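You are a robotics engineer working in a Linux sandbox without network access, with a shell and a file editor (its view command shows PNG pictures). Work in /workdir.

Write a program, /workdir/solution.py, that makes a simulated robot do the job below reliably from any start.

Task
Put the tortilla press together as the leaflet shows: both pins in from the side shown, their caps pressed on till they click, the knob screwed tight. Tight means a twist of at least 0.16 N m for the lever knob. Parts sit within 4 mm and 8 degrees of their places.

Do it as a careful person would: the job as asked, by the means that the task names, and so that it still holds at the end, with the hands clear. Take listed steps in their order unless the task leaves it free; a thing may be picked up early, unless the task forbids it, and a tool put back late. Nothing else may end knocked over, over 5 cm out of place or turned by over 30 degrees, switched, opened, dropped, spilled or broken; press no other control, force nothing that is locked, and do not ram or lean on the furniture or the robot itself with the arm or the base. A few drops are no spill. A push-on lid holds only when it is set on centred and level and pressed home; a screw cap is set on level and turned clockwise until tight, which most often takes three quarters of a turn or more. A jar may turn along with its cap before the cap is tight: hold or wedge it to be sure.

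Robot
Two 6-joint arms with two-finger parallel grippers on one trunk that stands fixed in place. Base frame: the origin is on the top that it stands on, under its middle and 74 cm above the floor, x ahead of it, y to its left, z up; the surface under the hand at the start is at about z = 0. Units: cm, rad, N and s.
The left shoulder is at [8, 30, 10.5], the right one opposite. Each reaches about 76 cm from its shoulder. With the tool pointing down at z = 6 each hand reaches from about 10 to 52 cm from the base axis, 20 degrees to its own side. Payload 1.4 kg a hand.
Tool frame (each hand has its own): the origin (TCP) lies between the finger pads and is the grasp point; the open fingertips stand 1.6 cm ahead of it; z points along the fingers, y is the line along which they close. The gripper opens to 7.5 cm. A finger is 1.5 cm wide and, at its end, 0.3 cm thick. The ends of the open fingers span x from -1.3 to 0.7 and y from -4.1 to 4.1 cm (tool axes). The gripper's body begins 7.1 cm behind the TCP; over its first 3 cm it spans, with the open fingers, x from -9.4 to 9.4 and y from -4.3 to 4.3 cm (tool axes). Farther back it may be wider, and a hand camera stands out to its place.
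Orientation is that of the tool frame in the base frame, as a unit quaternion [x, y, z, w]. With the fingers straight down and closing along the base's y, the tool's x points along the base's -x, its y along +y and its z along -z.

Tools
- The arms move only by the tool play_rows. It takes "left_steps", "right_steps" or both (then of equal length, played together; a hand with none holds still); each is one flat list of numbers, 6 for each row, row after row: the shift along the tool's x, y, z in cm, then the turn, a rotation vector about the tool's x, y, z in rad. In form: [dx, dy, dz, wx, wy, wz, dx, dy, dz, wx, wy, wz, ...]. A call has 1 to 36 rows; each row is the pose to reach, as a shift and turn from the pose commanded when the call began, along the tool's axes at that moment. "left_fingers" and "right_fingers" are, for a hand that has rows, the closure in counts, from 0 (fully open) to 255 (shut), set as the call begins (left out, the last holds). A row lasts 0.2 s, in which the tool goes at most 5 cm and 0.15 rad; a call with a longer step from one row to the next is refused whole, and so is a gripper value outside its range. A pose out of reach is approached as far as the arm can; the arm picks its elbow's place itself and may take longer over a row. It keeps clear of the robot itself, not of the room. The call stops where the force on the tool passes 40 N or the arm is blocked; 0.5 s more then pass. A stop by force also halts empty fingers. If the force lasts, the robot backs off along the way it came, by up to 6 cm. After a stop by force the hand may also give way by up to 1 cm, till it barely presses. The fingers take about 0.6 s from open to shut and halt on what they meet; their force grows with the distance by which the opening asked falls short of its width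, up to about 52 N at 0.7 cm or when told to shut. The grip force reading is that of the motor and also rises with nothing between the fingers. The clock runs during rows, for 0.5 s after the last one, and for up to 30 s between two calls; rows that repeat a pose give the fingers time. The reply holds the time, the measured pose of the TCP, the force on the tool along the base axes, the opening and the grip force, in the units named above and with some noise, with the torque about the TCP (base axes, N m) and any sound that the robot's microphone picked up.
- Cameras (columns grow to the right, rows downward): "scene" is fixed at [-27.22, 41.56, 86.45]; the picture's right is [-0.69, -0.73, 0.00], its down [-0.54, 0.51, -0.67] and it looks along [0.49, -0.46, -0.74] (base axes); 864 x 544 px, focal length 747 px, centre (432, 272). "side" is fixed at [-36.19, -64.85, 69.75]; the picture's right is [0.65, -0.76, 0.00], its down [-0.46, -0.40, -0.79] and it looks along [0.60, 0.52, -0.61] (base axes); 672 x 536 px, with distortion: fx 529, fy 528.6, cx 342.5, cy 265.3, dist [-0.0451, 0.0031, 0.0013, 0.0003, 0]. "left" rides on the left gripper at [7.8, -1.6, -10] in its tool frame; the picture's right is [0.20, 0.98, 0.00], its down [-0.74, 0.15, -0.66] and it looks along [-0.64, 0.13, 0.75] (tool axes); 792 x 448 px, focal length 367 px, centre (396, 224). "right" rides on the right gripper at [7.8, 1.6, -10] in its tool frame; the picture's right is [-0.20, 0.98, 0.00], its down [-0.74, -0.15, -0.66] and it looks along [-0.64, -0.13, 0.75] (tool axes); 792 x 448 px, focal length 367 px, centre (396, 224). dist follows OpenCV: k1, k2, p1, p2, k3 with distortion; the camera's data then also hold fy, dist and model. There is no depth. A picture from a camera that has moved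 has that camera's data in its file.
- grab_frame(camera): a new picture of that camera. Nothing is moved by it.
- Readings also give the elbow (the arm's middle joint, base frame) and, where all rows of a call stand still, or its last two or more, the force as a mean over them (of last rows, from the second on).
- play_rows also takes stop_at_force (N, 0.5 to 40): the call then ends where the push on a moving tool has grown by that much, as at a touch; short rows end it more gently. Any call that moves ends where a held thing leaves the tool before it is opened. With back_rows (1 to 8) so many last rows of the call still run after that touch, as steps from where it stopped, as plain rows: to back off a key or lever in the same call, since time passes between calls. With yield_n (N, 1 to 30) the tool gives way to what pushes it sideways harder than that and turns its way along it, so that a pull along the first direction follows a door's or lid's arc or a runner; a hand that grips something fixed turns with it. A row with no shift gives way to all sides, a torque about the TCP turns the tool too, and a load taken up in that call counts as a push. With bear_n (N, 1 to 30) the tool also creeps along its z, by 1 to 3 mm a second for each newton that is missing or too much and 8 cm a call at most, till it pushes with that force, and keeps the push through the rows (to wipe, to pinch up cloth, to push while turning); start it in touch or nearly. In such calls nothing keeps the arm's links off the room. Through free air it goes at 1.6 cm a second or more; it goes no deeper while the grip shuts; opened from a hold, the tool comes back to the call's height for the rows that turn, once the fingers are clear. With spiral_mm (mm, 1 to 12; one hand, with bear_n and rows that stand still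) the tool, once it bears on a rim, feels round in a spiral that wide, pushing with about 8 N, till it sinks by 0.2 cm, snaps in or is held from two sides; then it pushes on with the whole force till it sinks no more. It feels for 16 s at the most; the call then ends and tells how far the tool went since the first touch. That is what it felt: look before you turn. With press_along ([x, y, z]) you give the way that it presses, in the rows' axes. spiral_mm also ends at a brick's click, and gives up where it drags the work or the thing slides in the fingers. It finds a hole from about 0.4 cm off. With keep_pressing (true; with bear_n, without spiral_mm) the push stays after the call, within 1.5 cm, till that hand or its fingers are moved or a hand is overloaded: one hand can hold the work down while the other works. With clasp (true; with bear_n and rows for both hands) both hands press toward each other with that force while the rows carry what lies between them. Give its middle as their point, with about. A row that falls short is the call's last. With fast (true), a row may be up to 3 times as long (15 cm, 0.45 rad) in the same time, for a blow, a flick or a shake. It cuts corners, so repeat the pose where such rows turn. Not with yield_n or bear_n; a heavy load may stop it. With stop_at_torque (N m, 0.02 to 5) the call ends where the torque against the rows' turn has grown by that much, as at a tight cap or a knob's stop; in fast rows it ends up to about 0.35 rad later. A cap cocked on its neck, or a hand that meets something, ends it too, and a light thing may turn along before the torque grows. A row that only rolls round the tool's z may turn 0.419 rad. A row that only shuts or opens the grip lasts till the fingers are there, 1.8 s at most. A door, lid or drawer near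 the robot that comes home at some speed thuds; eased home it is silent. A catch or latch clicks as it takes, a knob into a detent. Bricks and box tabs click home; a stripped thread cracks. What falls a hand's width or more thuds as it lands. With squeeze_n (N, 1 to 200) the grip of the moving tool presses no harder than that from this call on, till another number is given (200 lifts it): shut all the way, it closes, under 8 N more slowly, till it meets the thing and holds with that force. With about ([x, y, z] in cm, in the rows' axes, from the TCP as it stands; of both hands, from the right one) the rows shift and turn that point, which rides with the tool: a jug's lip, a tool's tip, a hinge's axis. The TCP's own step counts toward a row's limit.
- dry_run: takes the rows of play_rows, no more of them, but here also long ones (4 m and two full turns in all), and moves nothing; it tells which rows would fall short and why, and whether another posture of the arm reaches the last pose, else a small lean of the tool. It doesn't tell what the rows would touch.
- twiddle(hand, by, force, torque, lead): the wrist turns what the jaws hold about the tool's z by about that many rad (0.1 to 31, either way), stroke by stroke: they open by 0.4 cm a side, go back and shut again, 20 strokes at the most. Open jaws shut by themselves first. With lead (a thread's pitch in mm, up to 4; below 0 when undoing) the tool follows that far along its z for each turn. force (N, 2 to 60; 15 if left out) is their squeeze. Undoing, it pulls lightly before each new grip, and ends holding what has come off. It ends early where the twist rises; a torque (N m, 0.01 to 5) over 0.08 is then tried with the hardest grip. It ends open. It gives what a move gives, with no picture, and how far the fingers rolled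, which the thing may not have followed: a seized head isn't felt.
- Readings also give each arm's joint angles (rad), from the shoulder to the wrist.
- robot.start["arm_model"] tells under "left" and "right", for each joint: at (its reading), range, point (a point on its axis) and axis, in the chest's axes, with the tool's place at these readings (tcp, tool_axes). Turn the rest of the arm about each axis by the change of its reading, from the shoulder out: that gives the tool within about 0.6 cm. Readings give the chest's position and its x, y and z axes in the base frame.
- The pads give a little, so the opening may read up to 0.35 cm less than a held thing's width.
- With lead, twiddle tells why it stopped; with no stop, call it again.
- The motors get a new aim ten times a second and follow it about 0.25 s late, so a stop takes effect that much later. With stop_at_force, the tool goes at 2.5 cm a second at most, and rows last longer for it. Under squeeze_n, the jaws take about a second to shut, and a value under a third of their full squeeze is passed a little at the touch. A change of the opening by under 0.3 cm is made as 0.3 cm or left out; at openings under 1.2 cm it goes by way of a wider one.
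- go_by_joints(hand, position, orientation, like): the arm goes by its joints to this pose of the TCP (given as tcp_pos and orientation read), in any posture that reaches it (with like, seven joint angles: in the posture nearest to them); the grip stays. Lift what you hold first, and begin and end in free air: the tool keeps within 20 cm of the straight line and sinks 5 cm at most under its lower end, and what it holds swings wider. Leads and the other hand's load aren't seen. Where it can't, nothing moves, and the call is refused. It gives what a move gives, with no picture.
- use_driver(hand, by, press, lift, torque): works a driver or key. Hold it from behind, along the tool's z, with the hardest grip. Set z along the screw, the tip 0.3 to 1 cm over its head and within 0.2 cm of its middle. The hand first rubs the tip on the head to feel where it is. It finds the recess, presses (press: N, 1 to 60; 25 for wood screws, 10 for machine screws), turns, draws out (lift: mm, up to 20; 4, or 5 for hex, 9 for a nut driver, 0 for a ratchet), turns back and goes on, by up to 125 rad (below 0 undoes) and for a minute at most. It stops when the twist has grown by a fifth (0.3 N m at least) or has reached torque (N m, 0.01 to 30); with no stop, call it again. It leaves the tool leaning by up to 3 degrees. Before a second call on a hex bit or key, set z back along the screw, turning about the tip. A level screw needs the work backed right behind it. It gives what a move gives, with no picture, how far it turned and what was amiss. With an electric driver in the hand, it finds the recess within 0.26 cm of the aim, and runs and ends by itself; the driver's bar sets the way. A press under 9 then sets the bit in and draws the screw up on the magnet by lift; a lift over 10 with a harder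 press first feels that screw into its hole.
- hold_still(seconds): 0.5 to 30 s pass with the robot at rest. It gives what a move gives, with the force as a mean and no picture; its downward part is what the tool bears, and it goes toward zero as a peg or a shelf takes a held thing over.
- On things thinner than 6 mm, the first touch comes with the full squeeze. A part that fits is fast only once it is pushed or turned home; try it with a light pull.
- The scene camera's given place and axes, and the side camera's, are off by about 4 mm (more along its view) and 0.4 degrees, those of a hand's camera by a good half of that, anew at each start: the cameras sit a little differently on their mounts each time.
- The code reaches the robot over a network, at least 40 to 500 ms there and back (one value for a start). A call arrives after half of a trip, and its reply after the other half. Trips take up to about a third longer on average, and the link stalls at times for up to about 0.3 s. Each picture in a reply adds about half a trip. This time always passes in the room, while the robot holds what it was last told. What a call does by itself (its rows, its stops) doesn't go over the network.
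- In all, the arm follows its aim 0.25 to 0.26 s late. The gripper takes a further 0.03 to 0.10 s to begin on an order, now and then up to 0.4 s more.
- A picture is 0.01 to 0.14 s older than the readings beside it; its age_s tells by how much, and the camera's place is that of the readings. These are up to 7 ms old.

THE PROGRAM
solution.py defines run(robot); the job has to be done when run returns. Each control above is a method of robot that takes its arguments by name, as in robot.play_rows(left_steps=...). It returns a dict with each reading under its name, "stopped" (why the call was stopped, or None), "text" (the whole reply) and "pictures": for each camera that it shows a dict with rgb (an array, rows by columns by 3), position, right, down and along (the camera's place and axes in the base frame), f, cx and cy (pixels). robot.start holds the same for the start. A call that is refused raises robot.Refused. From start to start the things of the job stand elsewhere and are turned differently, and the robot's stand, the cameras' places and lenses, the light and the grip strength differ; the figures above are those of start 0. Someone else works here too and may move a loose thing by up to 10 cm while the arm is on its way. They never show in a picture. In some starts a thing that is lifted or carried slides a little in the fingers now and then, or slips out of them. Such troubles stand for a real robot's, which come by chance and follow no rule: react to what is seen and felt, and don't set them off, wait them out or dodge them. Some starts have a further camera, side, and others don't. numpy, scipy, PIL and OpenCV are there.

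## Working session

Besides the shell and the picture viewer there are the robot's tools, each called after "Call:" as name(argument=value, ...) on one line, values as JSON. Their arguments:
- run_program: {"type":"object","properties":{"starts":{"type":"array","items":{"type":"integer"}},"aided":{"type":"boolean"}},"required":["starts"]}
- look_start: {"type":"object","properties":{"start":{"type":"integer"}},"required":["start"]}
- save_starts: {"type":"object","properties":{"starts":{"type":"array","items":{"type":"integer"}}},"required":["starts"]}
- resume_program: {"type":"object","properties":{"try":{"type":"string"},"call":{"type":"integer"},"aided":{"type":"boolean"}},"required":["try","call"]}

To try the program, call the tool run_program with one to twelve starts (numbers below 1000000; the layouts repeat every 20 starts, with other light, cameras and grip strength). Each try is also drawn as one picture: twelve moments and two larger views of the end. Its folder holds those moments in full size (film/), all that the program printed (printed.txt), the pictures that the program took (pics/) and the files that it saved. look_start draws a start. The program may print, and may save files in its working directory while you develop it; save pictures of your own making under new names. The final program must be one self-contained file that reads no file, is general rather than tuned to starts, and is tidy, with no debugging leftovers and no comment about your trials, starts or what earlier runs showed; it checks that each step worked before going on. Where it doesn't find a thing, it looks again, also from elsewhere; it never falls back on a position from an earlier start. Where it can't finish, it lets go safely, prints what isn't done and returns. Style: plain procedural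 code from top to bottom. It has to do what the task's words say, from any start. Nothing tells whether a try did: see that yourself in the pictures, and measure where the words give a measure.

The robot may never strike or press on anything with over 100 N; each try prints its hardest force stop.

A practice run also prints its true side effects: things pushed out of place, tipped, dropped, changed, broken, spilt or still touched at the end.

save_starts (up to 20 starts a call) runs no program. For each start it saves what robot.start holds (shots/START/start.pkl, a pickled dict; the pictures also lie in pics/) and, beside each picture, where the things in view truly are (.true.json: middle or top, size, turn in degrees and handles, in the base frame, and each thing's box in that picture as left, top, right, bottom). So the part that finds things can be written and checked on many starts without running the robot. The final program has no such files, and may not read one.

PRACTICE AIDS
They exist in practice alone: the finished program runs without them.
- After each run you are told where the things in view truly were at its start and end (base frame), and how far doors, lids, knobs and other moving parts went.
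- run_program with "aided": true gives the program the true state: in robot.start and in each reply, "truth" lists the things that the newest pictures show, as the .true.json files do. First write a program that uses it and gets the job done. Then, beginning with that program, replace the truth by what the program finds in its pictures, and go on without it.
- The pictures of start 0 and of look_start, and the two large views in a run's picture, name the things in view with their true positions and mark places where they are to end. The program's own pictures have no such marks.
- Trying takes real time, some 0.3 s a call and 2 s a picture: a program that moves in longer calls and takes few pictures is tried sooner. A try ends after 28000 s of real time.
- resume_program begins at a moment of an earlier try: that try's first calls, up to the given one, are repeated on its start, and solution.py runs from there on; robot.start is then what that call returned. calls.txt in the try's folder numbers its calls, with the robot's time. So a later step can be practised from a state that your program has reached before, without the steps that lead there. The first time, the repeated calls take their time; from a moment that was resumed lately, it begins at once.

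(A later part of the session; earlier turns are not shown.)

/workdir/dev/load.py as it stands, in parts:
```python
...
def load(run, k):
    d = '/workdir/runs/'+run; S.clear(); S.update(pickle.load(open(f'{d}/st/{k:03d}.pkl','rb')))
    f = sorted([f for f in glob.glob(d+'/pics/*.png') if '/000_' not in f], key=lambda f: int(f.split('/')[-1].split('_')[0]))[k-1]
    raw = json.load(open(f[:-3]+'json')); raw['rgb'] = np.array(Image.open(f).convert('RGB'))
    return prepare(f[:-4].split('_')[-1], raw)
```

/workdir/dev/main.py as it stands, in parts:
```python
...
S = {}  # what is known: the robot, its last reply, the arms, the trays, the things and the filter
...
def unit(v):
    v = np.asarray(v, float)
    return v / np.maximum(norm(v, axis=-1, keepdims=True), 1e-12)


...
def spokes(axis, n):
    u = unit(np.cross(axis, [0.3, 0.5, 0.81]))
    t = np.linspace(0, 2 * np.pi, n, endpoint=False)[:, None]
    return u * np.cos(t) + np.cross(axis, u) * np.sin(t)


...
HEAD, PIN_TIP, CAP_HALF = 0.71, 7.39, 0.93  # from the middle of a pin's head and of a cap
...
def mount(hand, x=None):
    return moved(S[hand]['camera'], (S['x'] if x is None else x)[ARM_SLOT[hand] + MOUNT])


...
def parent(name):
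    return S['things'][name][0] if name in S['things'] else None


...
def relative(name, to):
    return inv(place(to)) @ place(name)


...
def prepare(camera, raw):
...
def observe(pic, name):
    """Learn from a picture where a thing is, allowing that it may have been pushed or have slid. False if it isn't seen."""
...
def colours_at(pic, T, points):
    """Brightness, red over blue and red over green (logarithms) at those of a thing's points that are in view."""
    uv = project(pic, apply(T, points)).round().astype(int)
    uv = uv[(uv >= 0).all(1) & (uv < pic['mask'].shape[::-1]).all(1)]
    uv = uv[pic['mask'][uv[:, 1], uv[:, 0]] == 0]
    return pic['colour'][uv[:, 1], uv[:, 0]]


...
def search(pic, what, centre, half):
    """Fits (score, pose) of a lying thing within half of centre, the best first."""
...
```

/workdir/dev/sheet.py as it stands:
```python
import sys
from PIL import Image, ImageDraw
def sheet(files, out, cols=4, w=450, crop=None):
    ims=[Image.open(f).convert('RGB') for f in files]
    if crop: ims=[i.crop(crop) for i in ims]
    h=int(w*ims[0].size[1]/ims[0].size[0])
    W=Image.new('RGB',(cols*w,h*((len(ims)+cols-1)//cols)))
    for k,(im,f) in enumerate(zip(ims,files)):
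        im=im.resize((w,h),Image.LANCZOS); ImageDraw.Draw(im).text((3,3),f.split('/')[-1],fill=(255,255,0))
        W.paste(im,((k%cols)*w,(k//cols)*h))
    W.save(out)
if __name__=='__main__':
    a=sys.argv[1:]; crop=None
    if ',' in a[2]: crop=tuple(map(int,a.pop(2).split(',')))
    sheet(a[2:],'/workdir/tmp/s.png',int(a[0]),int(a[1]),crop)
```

View /workdir/tmp/s.png

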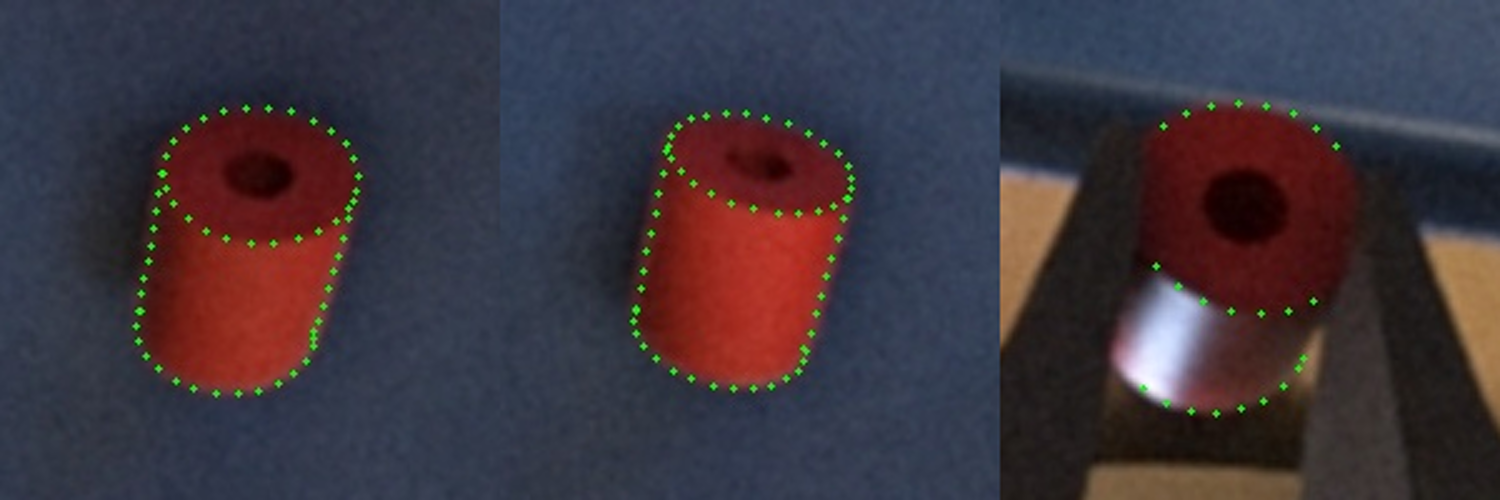

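```bash
cd /workdir; cat dev/replay.py; cat src/b_state.py | sed -n 1,216p
```

```text
"""replay.py kind : redo the observations between a grasp and the first touch with other settings; the touch gives the truth"""
import sys, re, copy
from load import *
import main as M
what = sys.argv[1]
POINT = dict(pin=(PIN_TIP,0,0), cap=(CAP_HALF,0,0), lever=(0,0,0), plate=KNUCKLE['plate'], knob=(0,0,0))[what]
def vec(s): return np.array(s.split(), float)
def cases():
    for f in sorted(glob.glob('/workdir/runs/0[1-9]*/log.txt')):
        run = f.split('/')[-2]
        if run < '013' or run[:3] in ('015','016'): continue
        txt = open(f).read()
        for m in re.finditer(r' grasp (\w+) (%s( \d)?) (.*?)(?= grasp | TROUBLE | STAGE )' % what, txt, re.S):
            seg = m.group(4); k = re.search(dict(pin=r' feel ', cap=r' home ', lever=' knuckle ', plate=' knuckle ', knob=' dab ')[what], seg)
            if not k: continue
            obs = [(int(a), c.strip()) for a, c, _ in re.findall(r'obs p(\d+) \w (\w+( \d )?)', seg[:k.start()])]
            if what == 'pin':
                e = re.findall(r' feel .*?\] \[(.*?)\]', seg); e = vec(e[-1])
                if m.group(2) == 'pin 2' and run in ('019_start123', '019_start128'): e = np.array([np.nan]*3)
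            elif what == 'cap':
                e = re.findall(r' 1.50 \[(.*?)\]', seg)
                if not e or 'snap' not in seg: continue
                e = vec(e[-1])
            else:
                e = vec(re.findall(what+r' .*err\[(.*?)\]', seg[:k.start()])[-1]) - vec(re.findall(r'base .*err\[(.*?)\]', seg[:k.start()])[-1])
            yield run, m.group(2), obs, e
exec(open('variants.py').read())
import wrapper
if what not in ('pin','cap'): POINT = wrapper.CENTRE[what]
out = []
for n, (run, name, obs, e) in enumerate(cases()):
    if n % 2 != int(sys.argv[2]): continue
    d = '/workdir/runs/'+run; files = sorted([f for f in glob.glob(d+'/pics/*.png') if '/000_' not in f], key=lambda f: int(f.split('/')[-1].split('_')[0]))
    tips = []; unseen = []
    for v in VARIANTS:
        vars(M).update(v); last = None; u = 0
        for k, nm in obs:
            if k != last:
                st = pickle.load(open(f'{d}/st/{k:03d}.pkl','rb'))
                if last is None:
                    S.clear(); S.update(st); believe(name, *S['things'][name], *v['GRASP'])
                S['reply'] = st['reply']
                for h in HANDS: note_joints(h, tool_reading(st['reply'], h))
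                f = files[k-1]; cam = f[:-4].split('_')[-1]
                if last and cam != parent(name) and pic['camera'] == parent(name): j = ARM_SLOT[parent(name)]+PLAY; S['P'][j, j] += 2*ARM_SIGMA[PLAY]**2
                raw = json.load(open(f[:-3]+'json')); raw['rgb'] = np.array(Image.open(f).convert('RGB')); pic = prepare(cam, raw); last = k
                if v.get('EXTRA') and cam == parent(name) and (k, name) not in obs: M.observe(pic, name)
            u += not M.observe(pic, nm)
        tips.append(apply(relative(name, 'base'), POINT)); unseen.append(u)
    out.append((run, name, (e if e[0] == e[0] else 0*tips[0]-tips[-1]+tips[0]) + np.array(tips) - tips[0], unseen))
pickle.dump(out, open(f'../tmp/replay_{what}{sys.argv[2]}.pkl','wb'))
# ---------------------------------------------------------------- the arms

JOINTS = [0, 1, 3, 4, 5, 6]  # the third of the seven listed joints is fixed


def tool_reading(reply, hand):
    return frame(reply[hand + '_tcp_pos'], Rotation.from_quat(reply[hand + '_orientation']).as_matrix())


def camera_reading(pic):
    return frame(pic['position'], Rotation.from_matrix(np.c_[pic['right'], pic['down'], pic['along']]).as_matrix())


def chain(hand, q):
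    """The tool's pose, and each joint's axis and a point on it, for one or many rows of joint angles."""
    arm = S[hand]
    angles = (np.asarray(q) - arm['at'])[..., None, None]
    turns = np.eye(4) + np.sin(angles) * arm['twist'] + (1 - np.cos(angles)) * (arm['twist'] @ arm['twist'])
    T = np.stack(list(itertools.accumulate(np.moveaxis(turns, -3, 0), np.matmul)), -3)
    axes, points = [(T[..., :3, :3] @ arm[key][..., None])[..., 0] for key in ('axis', 'point')]
    return T[..., 5, :, :] @ arm['tool'], axes, points + T[..., :3, 3]


def solve_arm(hand, T, q=None):
    """Joint angles for a tool pose, and their least distance from a limit (negative: out of reach)."""
    arm = S[hand]
    if q is None:
        wrist = apply(T, (-4.4, 0, -16.5)) - arm['point'][0]
        q = np.array([np.arctan2(wrist[1], wrist[0]) * arm['axis'][0][2], 0.2, 1.7, 1.1, 1.57, 0.])
        F, axes, _ = chain(hand, q)
        q[5] = diff(F, T)[3:] @ axes[5]
    q = np.array(q, float)
    for _ in range(20):
        F, axes, points = chain(hand, q)
        error = diff(F, T)
        if np.abs(error).max() < 1e-4:
            q[5] = (q[5] + np.pi) % (2 * np.pi) - np.pi
            read = q - joint_errors(hand, q, S['x'])
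            return q, min(*(read - arm['range'][:, 0]), *(arm['range'][:, 1] - read), q[2] - 0.7)
        J = np.hstack([np.cross(axes, F[:3, 3] - points), axes])
        step = np.linalg.solve(J @ J.T + 1e-6 * np.eye(6), J @ error)
        q += step / max(1, np.abs(step).max() / 0.4)
    return q, -1.


def gap(hand):
    return S['reply'][hand + '_finger_gap']


# ---------------------------------------------------------------- the filter
# Per arm: fixed joint offsets, sag of three joints, the camera's mount, and play that changes as the
# joints move. Per thing: a correction to its pose on its parent (the table, a hand or another thing).

ARM_SIGMA = np.r_[np.radians([1.2, 1.5, 1.5, 2.5, 2.5, 3]), [6e-4] * 3, [0.2] * 3, np.radians([0.2] * 3),
                  np.radians([0.15, 0.2, 0.2, 0.3, 0.3, 0.3])]
ARM_SLOT = {'left': 0, 'right': 21}
OFFSETS, SAG, MOUNT, PLAY = np.arange(6), np.arange(6, 9), np.arange(9, 15), np.arange(15, 21)
SLOT = {name: 42 + 6 * k + np.arange(6) for k, name in enumerate(THINGS)}


def begin(robot):
    start = robot.start
    S.clear()
    S.update(robot=robot, reply=start, things={}, lost={}, taken=set(), blocked=[], trays={}, album=[], clicked=False,
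             cameras=list(start['pictures']), rng=np.random.default_rng(0), x=np.zeros(42 + 6 * len(THINGS)),
             P=np.diag(np.r_[ARM_SIGMA, ARM_SIGMA, np.zeros(6 * len(THINGS))] ** 2))
    chest = frame(start['chest position'], Rotation.from_matrix(np.array(start['chest axes']).T).as_matrix())
    for hand in HANDS:
        arm, tool = start['arm_model'][hand], tool_reading(start, hand)
        pic = start['pictures'].get(hand) or robot.grab_frame(camera=hand)['pictures'][hand]
        S[hand] = dict(at=np.array(arm['at'])[JOINTS], range=np.array(arm['range'])[JOINTS],
                       point=apply(chest, arm['point'])[JOINTS], axis=unit(arm['axis'])[JOINTS] @ chest[:3, :3].T,
                       tool=chest @ frame(arm['tcp'], Rotation.from_matrix(np.array(arm['tool_axes']).T).as_matrix()),
                       camera=inv(tool) @ camera_reading(pic), command=tool, q=np.array(arm['at'])[JOINTS], ahead=[])
        S[hand]['twist'] = np.array([frame(np.cross(p, a), np.cross(np.eye(3), a)) - np.diag([0, 0, 0, 1])
                                     for a, p in zip(S[hand]['axis'], S[hand]['point'])])


def joint_errors(hand, q, x):
    """True minus read joint angles."""
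    k = ARM_SLOT[hand]
    T, axes, points = chain(hand, q)
    reach = T[:3, 3] - points[1:4]
    errors = x[k + OFFSETS] + x[k + PLAY]
    errors[1:4] += x[k + SAG] * (axes[1:4, 1] * reach[:, 0] - axes[1:4, 0] * reach[:, 1] - [30, 25, 0])
    return errors


def true_joints(hand, x=None):
    return S[hand]['q'] + joint_errors(hand, S[hand]['q'], S['x'] if x is None else x)


def tool_pose(hand, x=None):
    """Where the tool truly is."""
    return chain(hand, true_joints(hand, x))[0]


def mount(hand, x=None):
    return moved(S[hand]['camera'], (S['x'] if x is None else x)[ARM_SLOT[hand] + MOUNT])


def as_read(hand, q):
    """The pose that is read when the joints truly are at q."""
    return chain(hand, q - joint_errors(hand, q - joint_errors(hand, q, S['x']), S['x']))[0]


def note_joints(hand, reading):
    """Take in a new reading; the play that was learnt fades as the arm moves."""
    arm = S[hand]
    q = solve_arm(hand, reading, np.array(S['reply'][hand + '_joint angles'])[JOINTS])[0]
    change = np.abs(q - arm['q'])
    keep, k = np.exp(-(change + 0.3 * change.max()) / 0.5), ARM_SLOT[hand] + PLAY
    S['x'][k] *= keep
    S['P'][k, :] *= keep[:, None]
    S['P'][:, k] *= keep
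    S['P'][k, k] += (1 - keep ** 2) * ARM_SIGMA[PLAY] ** 2
    arm['q'] = q


def parent(name):
    return S['things'][name][0] if name in S['things'] else None


def place(name, x=None):
    """The pose of a thing, a hand or the table."""
    x = S['x'] if x is None else x
    if name == 'table':
        return np.eye(4)
    if name in HANDS:
        return tool_pose(name, x)
    on, pose = S['things'][name]
    return place(on, x) @ moved(pose, x[SLOT[name]])


def relative(name, to):
    return inv(place(to)) @ place(name)


def believe(name, on, pose, shifts, turns):
    """Start afresh on a thing: its pose on its parent, uncertain along and about its own axes."""
    k = SLOT[name]
    S['things'][name] = on, pose
    S['x'][k], S['P'][k, :], S['P'][:, k] = 0, 0, 0
    doubt(name, shifts, turns)


def doubt(name, shifts, turns):
    """Make a thing's pose less certain; it may have turned about its middle or about the fingers that hold it."""
    T = relative(name, parent(name))
    pivot = (0, 0, 0.7) if parent(name) in HANDS else apply(T, MIDDLE[kind(name)])
    A = np.eye(6)
    A[:3, 3:] = np.cross(np.eye(3), T[:3, 3] - pivot).T
    S['P'][np.ix_(SLOT[name], SLOT[name])] += A @ spread(T[:3, :3], shifts, turns) @ A.T


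def predict(pose_of, slots):
    """A pose that depends on the filter's state, its derivative and its covariance."""
    T, J = pose_of(S['x']), np.zeros((6, len(S['x'])))
    for k in slots:
        x = S['x'].copy()
        x[k] += 1e-6
        J[:, k] = diff(T, pose_of(x)) / 1e-6
    return T, J, J @ S['P'] @ J.T + spread(np.eye(3), 0.012, 0.08)


def correct(pose_of, J, cov, fitted, fitted_cov):
    """Update the filter with a pose that was fitted under the prior cov."""
    K = S['P'] @ J.T @ inv(cov)
    before = pose_of(S['x'])
    step = K @ diff(before, fitted)
    S['x'] += step
    S['x'] += K @ diff(pose_of(S['x']), moved(before, J @ step))
    P = S['P'] - K @ (cov - fitted_cov) @ K.T
    S['P'] = (P + P.T) / 2


def slots_of(name):
    if name == 'table':
        return []
    if name in HANDS:
        return list(ARM_SLOT[name] + np.arange(21))
    return list(SLOT[name]) + slots_of(parent(name))


def held_by(hand):
    return next((name for name in S['things'] if parent(name) == hand), None)


def past_trays(points):
    """How far points are outside the nearest tray, seen from above; below 0 inside it."""
    return np.min([(np.abs(apply(inv(T), points)[..., :2]) - TRAY_HALF).max(-1) for T in S['trays'].values()], 0)


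def floor_at(p):
    return TRAY_FLOOR if past_trays((p[0], p[1], 0)) < 0.7 else 0.


FINGER_BALLS, HAND_BALLS, SHOULDER_BALLS = np.arange(6), np.arange(17), np.r_[18:25, 33, 34]


def body_balls(hand, q, opening):
    """Balls (x, y, z, radius) that cover the fingers, the hand and the arm, for one or many rows of joint angles."""
    T, _, joints = chain(hand, q)
    finger = [(0, 0.15, 1, 0.65), (-0.6, 0.3, -0.6, 1.3), (-1.4, 0.7, -3, 2),
              (-1, 1.2, -5.6, 2), (-4.4, 1.2, -5.8, 2), (-7.6, 1.2, -6.8, 2)]
    tool = np.array([(x, s * (opening / 2 + y), z, r) for x, y, z, r in finger for s in (1, -1)]
                    + [(8.7, -1.8 * SIDE[hand], -11.2, 2), (4, -SIDE[hand], -12.5, 1.5),
                       (-4.4, 0, -9.5, 4.8), (-4.4, 0, -13.5, 4.2), (-4.4, 0, -17.5, 3.5)])
    e = np.eye(6)
    links = [e[k] + (e[k + 1] - e[k]) * t for k in (1, 2) for t in np.linspace(0.15, 1, 7)]
    centres = np.concatenate([apply(T, tool[:, :3]), np.array([e[4], *links, e[2], e[1], e[0]]) @ joints], -2)
    centres[..., 17, :] += 0.35 * (centres[..., 17, :] - centres[..., 16, :])
    radii = np.r_[tool[:, 3], 4.6, [4.3] * 14, 6, 5, 5]
    return np.concatenate([centres, np.broadcast_to(radii[:, None], centres[..., :1].shape)], -1)
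```

```bash
cd /workdir; cp -r src tmp/src_v9; cd dev; cat load.py | head -12; cat > t_ends.py <<'E'
import sys, re
from load import *
import main as M
def contrast(pic, name):
    T = inv(mount(pic['camera'])) @ relative(name, pic['camera'])
    facing, ring = unit(inv(T)[:3, 3])[0], spokes(np.array([1., 0, 0]), 16)
    face = (np.sign(facing) * CAP_HALF, 0, 0)
    middle, rim = [colours_at(pic, T, np.vstack([r * ring for r in radii]) + face)[:, 0] for radii in ((0.08, 0.2), (0.5, 0.6))]
    return facing, len(middle)+len(rim), (np.median(rim) - np.percentile(middle, 25)) if len(middle) and len(rim) else np.nan
n = 0
for f in sorted(glob.glob('/workdir/runs/0[1-9]*/log.txt'))[::-1]:
    run = f.split('/')[-2]; d = '/workdir/runs/'+run
    if run < '017' or not os.path.exists(d+'/st'): continue
    n += 1
    if n % 2 != int(sys.argv[1]): continue
    txt = open(f).read()
    files = sorted([f for f in glob.glob(d+'/pics/*.png') if '/000_' not in f], key=lambda f: int(f.split('/')[-1].split('_')[0]))
    for name in ('cap 1', 'cap 2'):
        obs = [int(k) for k, rest in re.findall(r'obs p(\d+) l %s (.*)' % name, txt) if 'new' not in rest][:8]
        out = []; held = 0
        for k in obs:
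            S.clear(); S.update(pickle.load(open(f'{d}/st/{k:03d}.pkl','rb')))
            if name not in S['things']: continue
            held += parent(name) == 'left'
            if held > 2: break
            if not held and out: continue
            g = files[k-1]
            raw = json.load(open(g[:-3]+'json')); raw['rgb'] = np.array(Image.open(g).convert('RGB')); pic = prepare('left', raw)
            if M.observe(pic, name): out.append('%s %.2f %d %.2f' % (parent(name)[0], *contrast(pic, name)))
        if out: print(run, name, ' | '.join(out), flush=True)
E
export OMP_NUM_THREADS=1; (python3 t_ends.py 0 > ../tmp/e0.txt 2>&1 &  python3 t_ends.py 1 > ../tmp/e1.txt 2>&1; wait); cat ../tmp/e0.txt ../tmp/e1.txt | sort | cut -c1-100
```

```text
import pickle, json, glob
from PIL import Image
from main import *
np.set_printoptions(precision=2, suppress=True, linewidth=200)
def load(run, k):
    d = '/workdir/runs/'+run; S.clear(); S.update(pickle.load(open(f'{d}/st/{k:03d}.pkl','rb')))
    f = sorted([f for f in glob.glob(d+'/pics/*.png') if '/000_' not in f], key=lambda f: int(f.split('/')[-1].split('_')[0]))[k-1]
    raw = json.load(open(f[:-3]+'json')); raw['rgb'] = np.array(Image.open(f).convert('RGB'))
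    return prepare(f[:-4].split('_')[-1], raw)
                          ^^
                          ^^
    if run < '017' or not os.path.exists(d+'/st'): continue
    if run < '017' or not os.path.exists(d+'/st'): continue
  File "/workdir/dev/t_ends.py", line 13, in <module>
  File "/workdir/dev/t_ends.py", line 13, in <module>
NameError: name 'os' is not defined. Did you forget to import 'os'?
NameError: name 'os' is not defined. Did you forget to import 'os'?
Traceback (most recent call last):
Traceback (most recent call last):
```

```bash
cd /workdir/dev; sed -i 's/^import sys, re/import sys, re, os/' t_ends.py
export OMP_NUM_THREADS=1; (python3 t_ends.py 0 > ../tmp/e0.txt 2>&1 &  python3 t_ends.py 1 > ../tmp/e1.txt 2>&1; wait); cat ../tmp/e0.txt ../tmp/e1.txt | sort | cut -c1-100 | sed 's/_start/ /'
```

```text
017 14 cap 1 t -0.56 64 0.03 | l -0.85 62 0.02 | t 0.33 64 -0.00 | t 0.53 64 0.02 | t -0.66 64 
017 14 cap 2 t -0.73 64 0.00 | l -0.87 62 0.01 | l -0.87 62 -0.01
017 15 cap 1 t -0.57 64 0.01 | l -0.76 64 0.00 | l -0.67 64 -0.00
017 15 cap 2 t -0.58 64 0.46 | l -0.87 61 -0.02 | l -0.82 63 -0.01
017 16 cap 1 t -0.67 64 0.58 | l -0.87 62 -0.00 | l -0.88 62 -0.00
017 16 cap 2 t -0.64 64 -0.01 | l -0.88 61 -0.04 | l -0.89 62 -0.02 | t 0.30 64 0.02 | t 0.77 6
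017 17 cap 1 t -0.72 64 0.52 | l -0.86 61 0.00 | l -0.85 62 0.00
017 7 cap 1 t -0.64 64 0.02 | l -0.87 61 -0.03 | l -0.88 61 -0.01
017 7 cap 2 t -0.60 64 0.62 | l -0.87 62 -0.03 | l -0.88 63 -0.01
019 117 cap 1 t -0.69 64 0.45 | l -0.89 61 -0.08 | l -0.89 62 -0.04
019 117 cap 2 t -0.59 64 0.40 | l -0.88 61 -0.03 | l -0.88 61 -0.02
019 123 cap 1 t -0.68 64 0.51 | l -0.88 60 -0.02 | l -0.88 61 -0.01
019 123 cap 2 t -0.69 64 0.54 | l -0.88 61 -0.02 | l -0.88 61 -0.02
019 126 cap 1 t -0.63 64 0.00 | l -0.75 63 -0.01 | l -0.77 64 -0.01
019 126 cap 2 t -0.56 64 0.46 | l -0.87 62 -0.02 | l -0.88 62 -0.01
019 128 cap 1 t -0.63 64 0.43 | l -0.87 61 -0.04 | l -0.87 62 -0.02
019 128 cap 2 t -0.66 64 0.00 | l -0.87 62 -0.00 | l -0.88 62 -0.02
019 130 cap 1 t -0.71 64 -0.00 | l -0.77 61 -0.00 | l -0.76 61 0.01
019 130 cap 2 t -0.70 64 0.48 | l -0.88 61 0.00 | l -0.88 62 -0.01
019 132 cap 1 t -0.64 64 0.70 | l -0.75 63 -0.03 | l -0.74 64 -0.01
019 132 cap 2 t -0.62 64 0.63 | l -0.87 64 -0.04 | l -0.87 64 -0.03
019 17 cap 1 t -0.58 64 0.52 | l -0.86 62 0.01 | l -0.82 63 0.03
019 17 cap 2 t -0.54 64 -0.01 | l -0.87 63 -0.02 | l -0.87 63 -0.01
019 45 cap 1 t -0.65 64 0.47 | l -0.84 64 0.01 | l -0.85 64 0.01
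019 45 cap 2 t -0.55 64 0.00 | l -0.86 62 0.01 | l -0.86 61 0.01
020 122 cap 1 t -0.57 64 0.41 | l -0.87 62 -0.02 | l -0.87 62 -0.01
020 122 cap 2 t -0.66 64 0.60 | l -0.88 61 -0.03 | l -0.88 61 -0.03
020 123 cap 1 t -0.65 64 0.59 | l -0.87 61 -0.01 | l -0.87 61 0.01
020 123 cap 2 t -0.71 64 0.52 | l -0.88 61 0.00 | l -0.88 61 0.01
020 127 cap 1 t -0.64 64 0.50 | l -0.87 61 -0.00 | l -0.87 62 -0.01
020 127 cap 2 t -0.57 64 -0.01 | l -0.87 61 -0.01 | l -0.87 62 -0.01
020 128 cap 1 t -0.63 64 0.52 | l -0.87 61 -0.04 | l -0.87 62 -0.03
020 128 cap 2 t -0.71 64 0.01 | l -0.87 62 -0.02 | l -0.86 63 -0.03
020 135 cap 1 t -0.59 64 0.01 | l -0.78 63 -0.03 | l -0.76 63 -0.01
020 135 cap 2 t -0.64 64 0.57 | l -0.86 61 0.03 | l -0.86 61 0.01
020 136 cap 1 t -0.70 64 -0.02 | l -0.81 63 -0.01 | l -0.82 63 -0.01
020 136 cap 2 t -0.73 64 0.79 | l -0.86 61 0.00 | l -0.86 61 0.01
020 138 cap 1 t -0.64 64 -0.02 | l -0.87 62 0.00 | l -0.87 63 0.00
020 138 cap 2 t -0.66 64 0.46 | l -0.90 62 -0.03 | l -0.90 62 -0.05
020 19 cap 1 t -0.71 64 0.55 | l -0.86 61 -0.03 | l -0.87 62 -0.02
020 19 cap 2 t -0.61 64 0.01 | l -0.86 61 -0.01 | l -0.86 61 0.00
026 303 cap 1 t -0.68 64 0.54 | l -0.88 63 0.63 | l -0.88 63 0.60
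026 303 cap 2 t -0.63 64 0.59 | l -0.87 62 -0.04 | l -0.87 63 -0.03
026 304 cap 1 t -0.68 64 0.71 | l -0.87 62 -0.00 | l -0.87 63 0.01
026 304 cap 2 t -0.64 64 0.67 | l -0.87 62 -0.02 | l -0.87 62 -0.00
026 305 cap 1 t -0.65 64 0.49 | l -0.87 62 -0.04 | l -0.88 62 -0.02
026 305 cap 2 t -0.63 64 -0.02 | l -0.88 62 -0.00 | l -0.88 63 -0.01
026 308 cap 1 t -0.56 64 -0.00 | l -0.85 63 0.00 | l -0.87 64 0.00
026 308 cap 2 t -0.67 64 0.51 | l -0.86 62 -0.01 | l -0.86 62 0.00
026 309 cap 1 t -0.71 64 0.59 | l -0.87 62 -0.02 | l -0.88 62 -0.01
026 309 cap 2 t -0.59 64 0.54 | l -0.87 62 -0.01 | l -0.87 63 -0.00
026 310 cap 1 t -0.69 64 0.65 | l -0.86 63 0.01 | l -0.85 64 0.01
026 310 cap 2 t -0.59 64 0.00 | l -0.76 64 0.01 | l -0.76 64 0.02
026 312 cap 1 t -0.57 64 0.01 | l -0.77 64 -0.05 | l -0.76 64 -0.02
026 312 cap 2 t -0.69 64 0.59 | l -0.88 61 -0.02 | l -0.88 61 -0.02
```

```bash
cd /workdir; grep -vE " play .*head pan|KEEP|fingers (left|right)" runs/026_start306/log.txt | head -95 | cut -c1-130 | grep -E "knob|pin|STAGE|TROUBLE" | head -40
```

```text
1 1s REL plate [14.83 22.86 -1.90] 39 lever [-3.95 -21.48 -2.00] -18 knob [-17.80 -31.89 -1.60] -31 base [32.2, 8.6, 3.9] 17.00
1 1s STAGE find the base wall 1 cpu 0
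29 62s  obs p18 r knob 0.38/0.38/0.20 new UNSEEN sur 0 d 0.07 0.3 r 22 
33 68s  obs p21 r knob 0.41/0.39 new UNSEEN sur 4 d 0.35 5.4 r 20 
35 73s  obs p22 r knob 0.00 new UNSEEN sur 3 d 2.24 0.1 r 21 
37 77s  obs p23 r knob 0.00/0.20 new UNSEEN sur 0 d 0.19 0.2 r 20 
39 81s  obs p24 r knob 0.00 new UNSEEN sur 8 d 3.51 0.2 r 19 
41 85s  obs p25 r knob 0.42/0.40 new UNSEEN sur 1 d 0.23 1.3 r 19 
43 90s  obs p26 r knob 0.15/0.00 new UNSEEN sur 8 d 3.48 0.5 r 26 
45 95s  obs p27 r knob 0.14 new UNSEEN sur 3 d 1.98 0.2 r 20 
47 98s  obs p28 r knob 0.18 new UNSEEN sur 2 d 1.75 0.4 r 21 
49 102s  obs p29 r knob 0.00 new UNSEEN sur 3 d 2.04 0.2 r 21 
51 106s  obs p30 r knob 0.17 new UNSEEN sur 3 d 2.06 0.1 r 20 
53 111s  obs p31 r knob 0.18/0.21 new UNSEEN sur 0 d 0.80 0.1 r 23 
55 115s  obs p32 r knob 0.00 new UNSEEN sur 5 d 2.78 0.3 r 21 
57 118s  obs p33 r knob 0.16 new UNSEEN sur 4 d 2.51 0.3 r 21 
57 118s TROUBLE the knob was not found
100 217s  obs p49 r knob 0.47/0.46/0.22/0.47 new  sur 3 d 0.53 4.8 r 20 err[0.23 0.03 0.04]
102 221s REL plate [10.82 29.92 -1.90] 55 lever [4.99 -17.89 -2.00] -2 knob [-5.45 -31.71 -1.60] -15 base [29.4, 4.7, 3.9] 1.00
102 221s STAGE set the base out wall 343 cpu 70
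103 223s REL plate [10.82 29.92 -1.90] 55 lever [4.99 -17.89 -2.00] -2 knob [-5.45 -31.71 -1.60] -15 base [29.4, 4.7, 3.9] 1.00
103 223s STAGE fit the plate wall 344 cpu 70
142 325s REL plate [-1.60 0.03 0.10] 1 lever [4.99 -17.89 -2.00] -2 knob [-5.45 -31.71 -1.60] -15 base [29.4, 4.7, 3.9] 1.00
142 325s STAGE fit the first pin wall 481 cpu 81
150 339s  obs p64 r pin 1 0.31/0.54/0.31/0.54 new  sur 1 d 0.19 2.0 r 27 err[13.91 24.28 -0.42]
150 339s TROUBLE the pin cannot be gripped where it lies
156 354s TROUBLE the pin cannot be gripped where it lies
160 365s TROUBLE the pin cannot be gripped where it lies
164 376s TROUBLE the pin cannot be gripped where it lies
168 386s TROUBLE the pin cannot be gripped where it lies
172 395s TROUBLE the pin cannot be gripped where it lies
176 405s TROUBLE the pin cannot be gripped where it lies
180 415s TROUBLE the pin cannot be gripped where it lies
184 423s TROUBLE the pin cannot be gripped where it lies
203 460s TROUBLE the lever slipped out of the right hand
220 516s  obs p83 r pin 2 0.60/0.60/0.53/0.22/0.60 new  sur 1 d 0.82 1.0 r 21 err[0.51 0.16 -0.04]
```

```bash
cd /workdir; grep -nE "^(14[2-9]|150) " runs/026_start306/log.txt | cut -c1-140; ls runs/026_start306/pics | grep png | sort -n | sed -n 62,72p | tr '\n' ' '; F=$(ls runs/026_start306/pics | grep png | grep -v ^000 | sort -n | sed -n 61,63p | sed 's#^#runs/026_start306/pics/#'); python3 dev/sheet.py 2 792 $F runs/026_start306/ov/064.jpg runs/026_start306/ov/018.jpg runs/026_start306/ov/025.jpg
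```

```text
93:142 325s REL plate [-1.60 0.03 0.10] 1 lever [4.99 -17.89 -2.00] -2 knob [-5.45 -31.71 -1.60] -15 base [29.4, 4.7, 3.9] 1.00
94:142 325s STAGE fit the first pin wall 481 cpu 81
95:150 339s  fingers right 0.59 [0.47 0.12 -0.34] [-0.02 -0.12 0.28]
96:150 339s  obs p64 r pin 1 0.31/0.54/0.31/0.54 new  sur 1 d 0.19 2.0 r 27 err[13.91 24.28 -0.42]
97:150 339s TROUBLE the pin cannot be gripped where it lies
162_right.png 171_right.png 175_scene.png 176_side.png 177_scene.png 178_side.png 181_right.png 187_left.png 191_left.png 196_left.png 200_left.png 
```

View /workdir/tmp/s.png

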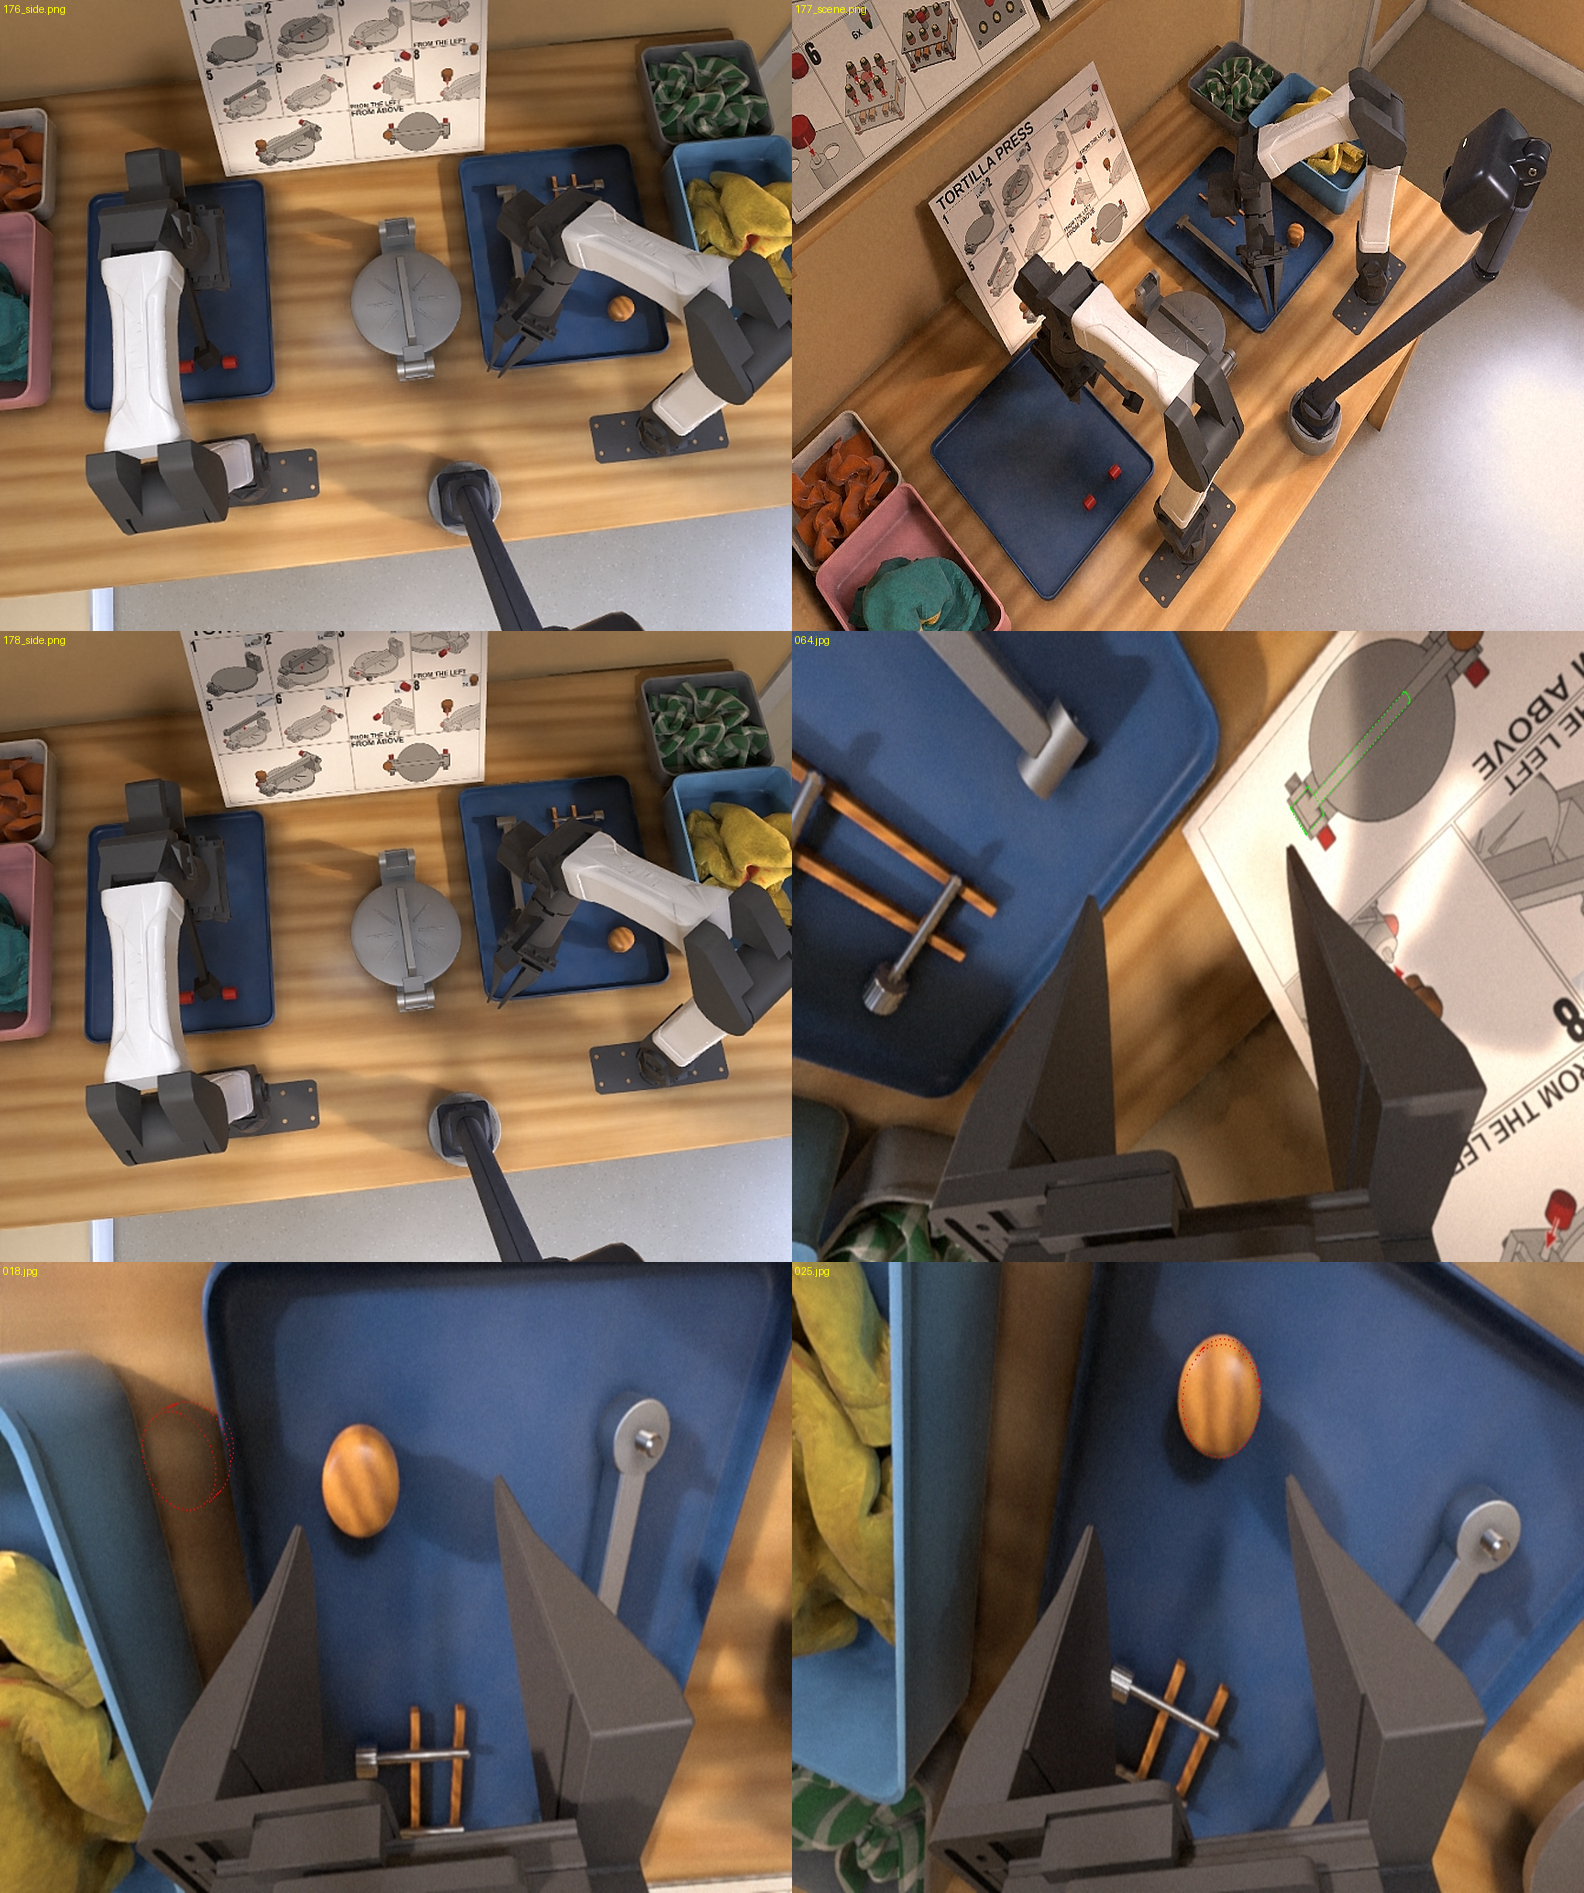

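```bash
cd /workdir; sed -n 1,140p src/d_motion.py; python3 - <<'E'
import re,glob,collections
import numpy as np
D=collections.defaultdict(list)
for f in sorted(glob.glob('/workdir/runs/0[12]*/log.txt')):
    if f.split('/')[-2]<'013': continue
    for m in re.finditer(r'obs p(\d+) [lr] (\w+)( \d)? ([\d./]+) new (UNSEEN)?.*', open(f).read()):
        s=max(map(float,m.group(4).split('/'))); e=re.search(r'err\[(.*?)\]',m.group(0))
        e=np.linalg.norm(np.array(e.group(1).split(),float)) if e else None
        D[m.group(2),'unseen' if m.group(5) else 'none' if e is None else 'true' if e<2.5 else 'false'].append(s)
for k in sorted(D):
    v=sorted(D[k]); print(k,len(v), v[:8] if k[1] in('true','none') else v[-14:])
E
```

```text
# ---------------------------------------------------------------- keeping clear

BERTH = 1.2  # extra room between one arm and the thick parts of the other


def rim_distance(points):
    return np.abs(past_trays(points) + 0.6) - 0.6


def room_distance(points):
    """How far points are from the table, the trays, the trunk, and the room left to whatever stands round the trays."""
    x, y, z = np.moveaxis(points, -1, 0)
    left, right = [S['trays'][hand][:2, 3] for hand in HANDS]
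    beyond = np.maximum(y - left[1], right[1] - y) - TRAY_HALF[1]
    far = max(left[0], right[0]) + TRAY_HALF[0]
    return np.min([z - TRAY_FLOOR * (past_trays(points) < 0), np.maximum(rim_distance(points), z - 1.6),
                   np.maximum(2.5 - beyond, z - 7.5), np.maximum(7 - beyond, z - 12.5),
                   np.maximum((far + 0.5 * z - x) / 1.12, np.abs(y - (left[1] + right[1]) / 2) - 23),
                   np.hypot(x + 0.3 * np.maximum(z - 8, 0), y) - np.where(z < 10, 5.5, 3.5)], 0)


def things_distance(points, ignore=()):
    d = np.full(len(points), 20.)
    for name in S['things']:
        if name not in ignore:
            local = apply(inv(place(name)), points)
            corners = MODELS[kind(name)]['edges'][:, :3]
            near = (np.maximum(corners.min(0) - local, local - corners.max(0)) < 10).all(1)
            if near.any():
                d[near] = np.minimum(d[near], distance_to(MODELS[kind(name)], local[near]))
    return d


def between(a, b):
    """The least gap between each ball of a and the balls of b."""
    return (norm(a[..., None, :3] - b[..., None, :, :3], axis=-1) - b[..., None, :, 3]).min(-1) - a[..., 3]


def claimed(hand):
    """The balls round an arm where it is and where it is about to go."""
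    return body_balls(hand, [true_joints(hand)] + S[hand]['ahead'], gap(hand)).reshape(-1, 4)


def clearance(hand, joints, opening, ignore=()):
    """The room left round an arm for each row of true joint angles. Fingers and load may come 1 cm nearer than the rest."""
    held = held_by(hand)
    balls = body_balls(hand, joints, opening)
    wrist, shoulder = [balls[:, k, :2] - balls[:, -1, :2] for k in (17, -2)]
    room = np.minimum(between(balls[:, HAND_BALLS], balls[:, SHOULDER_BALLS]).min(1), (wrist * unit(shoulder)).sum(1) - 8)
    allowance = np.zeros(balls.shape[1])
    allowance[FINGER_BALLS], allowance[SHOULDER_BALLS] = 1, 9
    if held and held not in ignore:
        points = MODELS[kind(held)]['edges'][:, :3]
        points = apply(relative(held, hand), points[::len(points) // 40 + 1])
        cargo = apply(chain(hand, joints)[0], points)
        balls = np.hstack([balls, np.pad(cargo, ((0, 0), (0, 0), (0, 1)))])
        allowance = np.r_[allowance, np.ones(len(points))]
    things = things_distance(balls[..., :3].reshape(-1, 3), (held, *ignore)).reshape(balls.shape[:2])
    fixed = np.minimum(room_distance(balls[..., :3]), things) - balls[..., 3] + allowance
    if OTHER[hand] not in ignore:
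        other = claimed(OTHER[hand])
        fixed = np.min([fixed, between(balls, other) - BERTH * (balls[..., 3] > 3),
                        between(balls, other[other[:, 3] > 3]) - BERTH], 0)
    return np.minimum(room, fixed.min(1))


def can_be_at(hand, T, opening, ignore=(), margin=0.1, room=0.7):
    """Whether a hand reaches a pose and has room there, once the other arm is out of the way."""
    q, spare = solve_arm(hand, T)
    return spare > margin and clearance(hand, [q], opening, (OTHER[hand], *ignore))[0] > room


# ---------------------------------------------------------------- moving

STIFFNESS = np.array([8000, 8000, 8000, 1000, 1000, 1000.])  # of the joints, N cm a rad
STICTION = np.array([6, 10, 12, 7, 4, 4]) / 1000             # rad
DOWN = frame(R=np.diag([-1., 1, -1]))


def take_in(reply):
    """Note a reply's readings, and whether a click was heard."""
    S['reply'] = reply
    sounds = ' '.join(line for line in reply['text'].split('\n') if line.startswith('heard'))
    S['clicked'] |= 'snap' in sounds or 'click' in sounds
    for hand in HANDS:
        note_joints(hand, tool_reading(reply, hand))
    return reply


def lose(name, words):
    """Forget a thing that has fallen, but for the spot where the search for it will begin."""
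    T = place(name)
    S['lost'][name] = lying(kind(name), *apply(T, MIDDLE[kind(name)])[:2], heading(T))
    del S['things'][name]
    raise RuntimeError(f'the {kind(name)} {words}')


def check_grips():
    for hand in HANDS:
        name = held_by(hand)
        if name and gap(hand) < 0.5 * WIDTH[kind(name)]:
            lose(name, f'slipped out of the {hand} hand')


def play(paths, **options):
    """Lead one or both hands through lists of poses as they are read. False if that was cut short."""
    n = max(map(len, paths.values()))
    for first in range(0, n, 20):
        part = {hand: [poses[k * len(poses) // n] for k in range(first, min(n, first + 20))]
                for hand, poses in paths.items()}
        steps = {hand + '_steps': [float(v) for T in poses for v in diff(np.eye(4), inv(S[hand]['command']) @ T)]
                 for hand, poses in part.items()}
        reply = take_in(S['robot'].play_rows(**steps, **options))
        cut = reply['stopped'] or 'out of reach' in reply['text']
        for hand, poses in part.items():
            S[hand]['command'] = tool_reading(reply, hand) if cut else poses[-1]
        trace('play', part, options, reply)
        if cut:
            take_in(S['robot'].hold_still(seconds=0.5))
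        check_grips()
        if cut:
            return False
    return True


def rows(hand, stations, pace=4.):
    """Rows of at most pace cm from the commanded pose through a list of true joint angles."""
    q = solve_arm(hand, S[hand]['command'], S[hand]['q'])[0]
    q, poses = q + joint_errors(hand, q, S['x']), [S[hand]['command']]
    for goal in stations:
        n, longest = 0, 2
        while longest > 1:
            n = max(n + 1, int(n * longest))
            leg = [as_read(hand, step) for step in np.linspace(q, goal, n + 1)[1:]]
            longest = max(max(norm(d[:3]) / pace, norm(d[3:]) / 0.14) for d in map(diff, poses[-1:] + leg, leg))
        q, poses = goal, poses + leg
    return poses[1:]


def joints_at(hand, T):
('base', 'true') 75 [0.53, 0.55, 0.56, 0.57, 0.59, 0.6, 0.6, 0.6]
('base', 'unseen') 57 [0.37, 0.38, 0.41, 0.41, 0.42, 0.42, 0.42, 0.42, 0.43, 0.43, 0.45, 0.47, 0.48, 0.48]
('cap', 'true') 85 [0.62, 0.63, 0.65, 0.65, 0.66, 0.66, 0.67, 0.68]
('cap', 'unseen') 14 [0.0, 0.0, 0.0, 0.0, 0.0, 0.0, 0.0, 0.0, 0.0, 0.0, 0.0, 0.0, 0.0, 0.0]
('knob', 'true') 69 [0.47, 0.47, 0.47, 0.47, 0.48, 0.49, 0.49, 0.49]
('knob', 'unseen') 14 [0.0, 0.0, 0.0, 0.0, 0.14, 0.15, 0.16, 0.17, 0.18, 0.2, 0.21, 0.38, 0.41, 0.42]
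('lever', 'false') 2 [0.65, 0.67]
('lever', 'true') 75 [0.52, 0.58, 0.58, 0.61, 0.61, 0.61, 0.62, 0.62]
('lever', 'unseen') 11 [0.26, 0.28, 0.33, 0.34, 0.35, 0.37, 0.37, 0.39, 0.4, 0.41, 0.43]
('pin', 'false') 6 [0.44, 0.48, 0.49, 0.49, 0.54, 0.56]
('pin', 'true') 89 [0.44, 0.45, 0.45, 0.45, 0.45, 0.45, 0.46, 0.46]
('pin', 'unseen') 7 [0.0, 0.0, 0.14, 0.25, 0.26, 0.37, 0.38]
('plate', 'false') 1 [0.69]
('plate', 'true') 71 [0.64, 0.64, 0.65, 0.65, 0.65, 0.66, 0.66, 0.66]
('plate', 'unseen') 3 [0.16, 0.35, 0.49]
```

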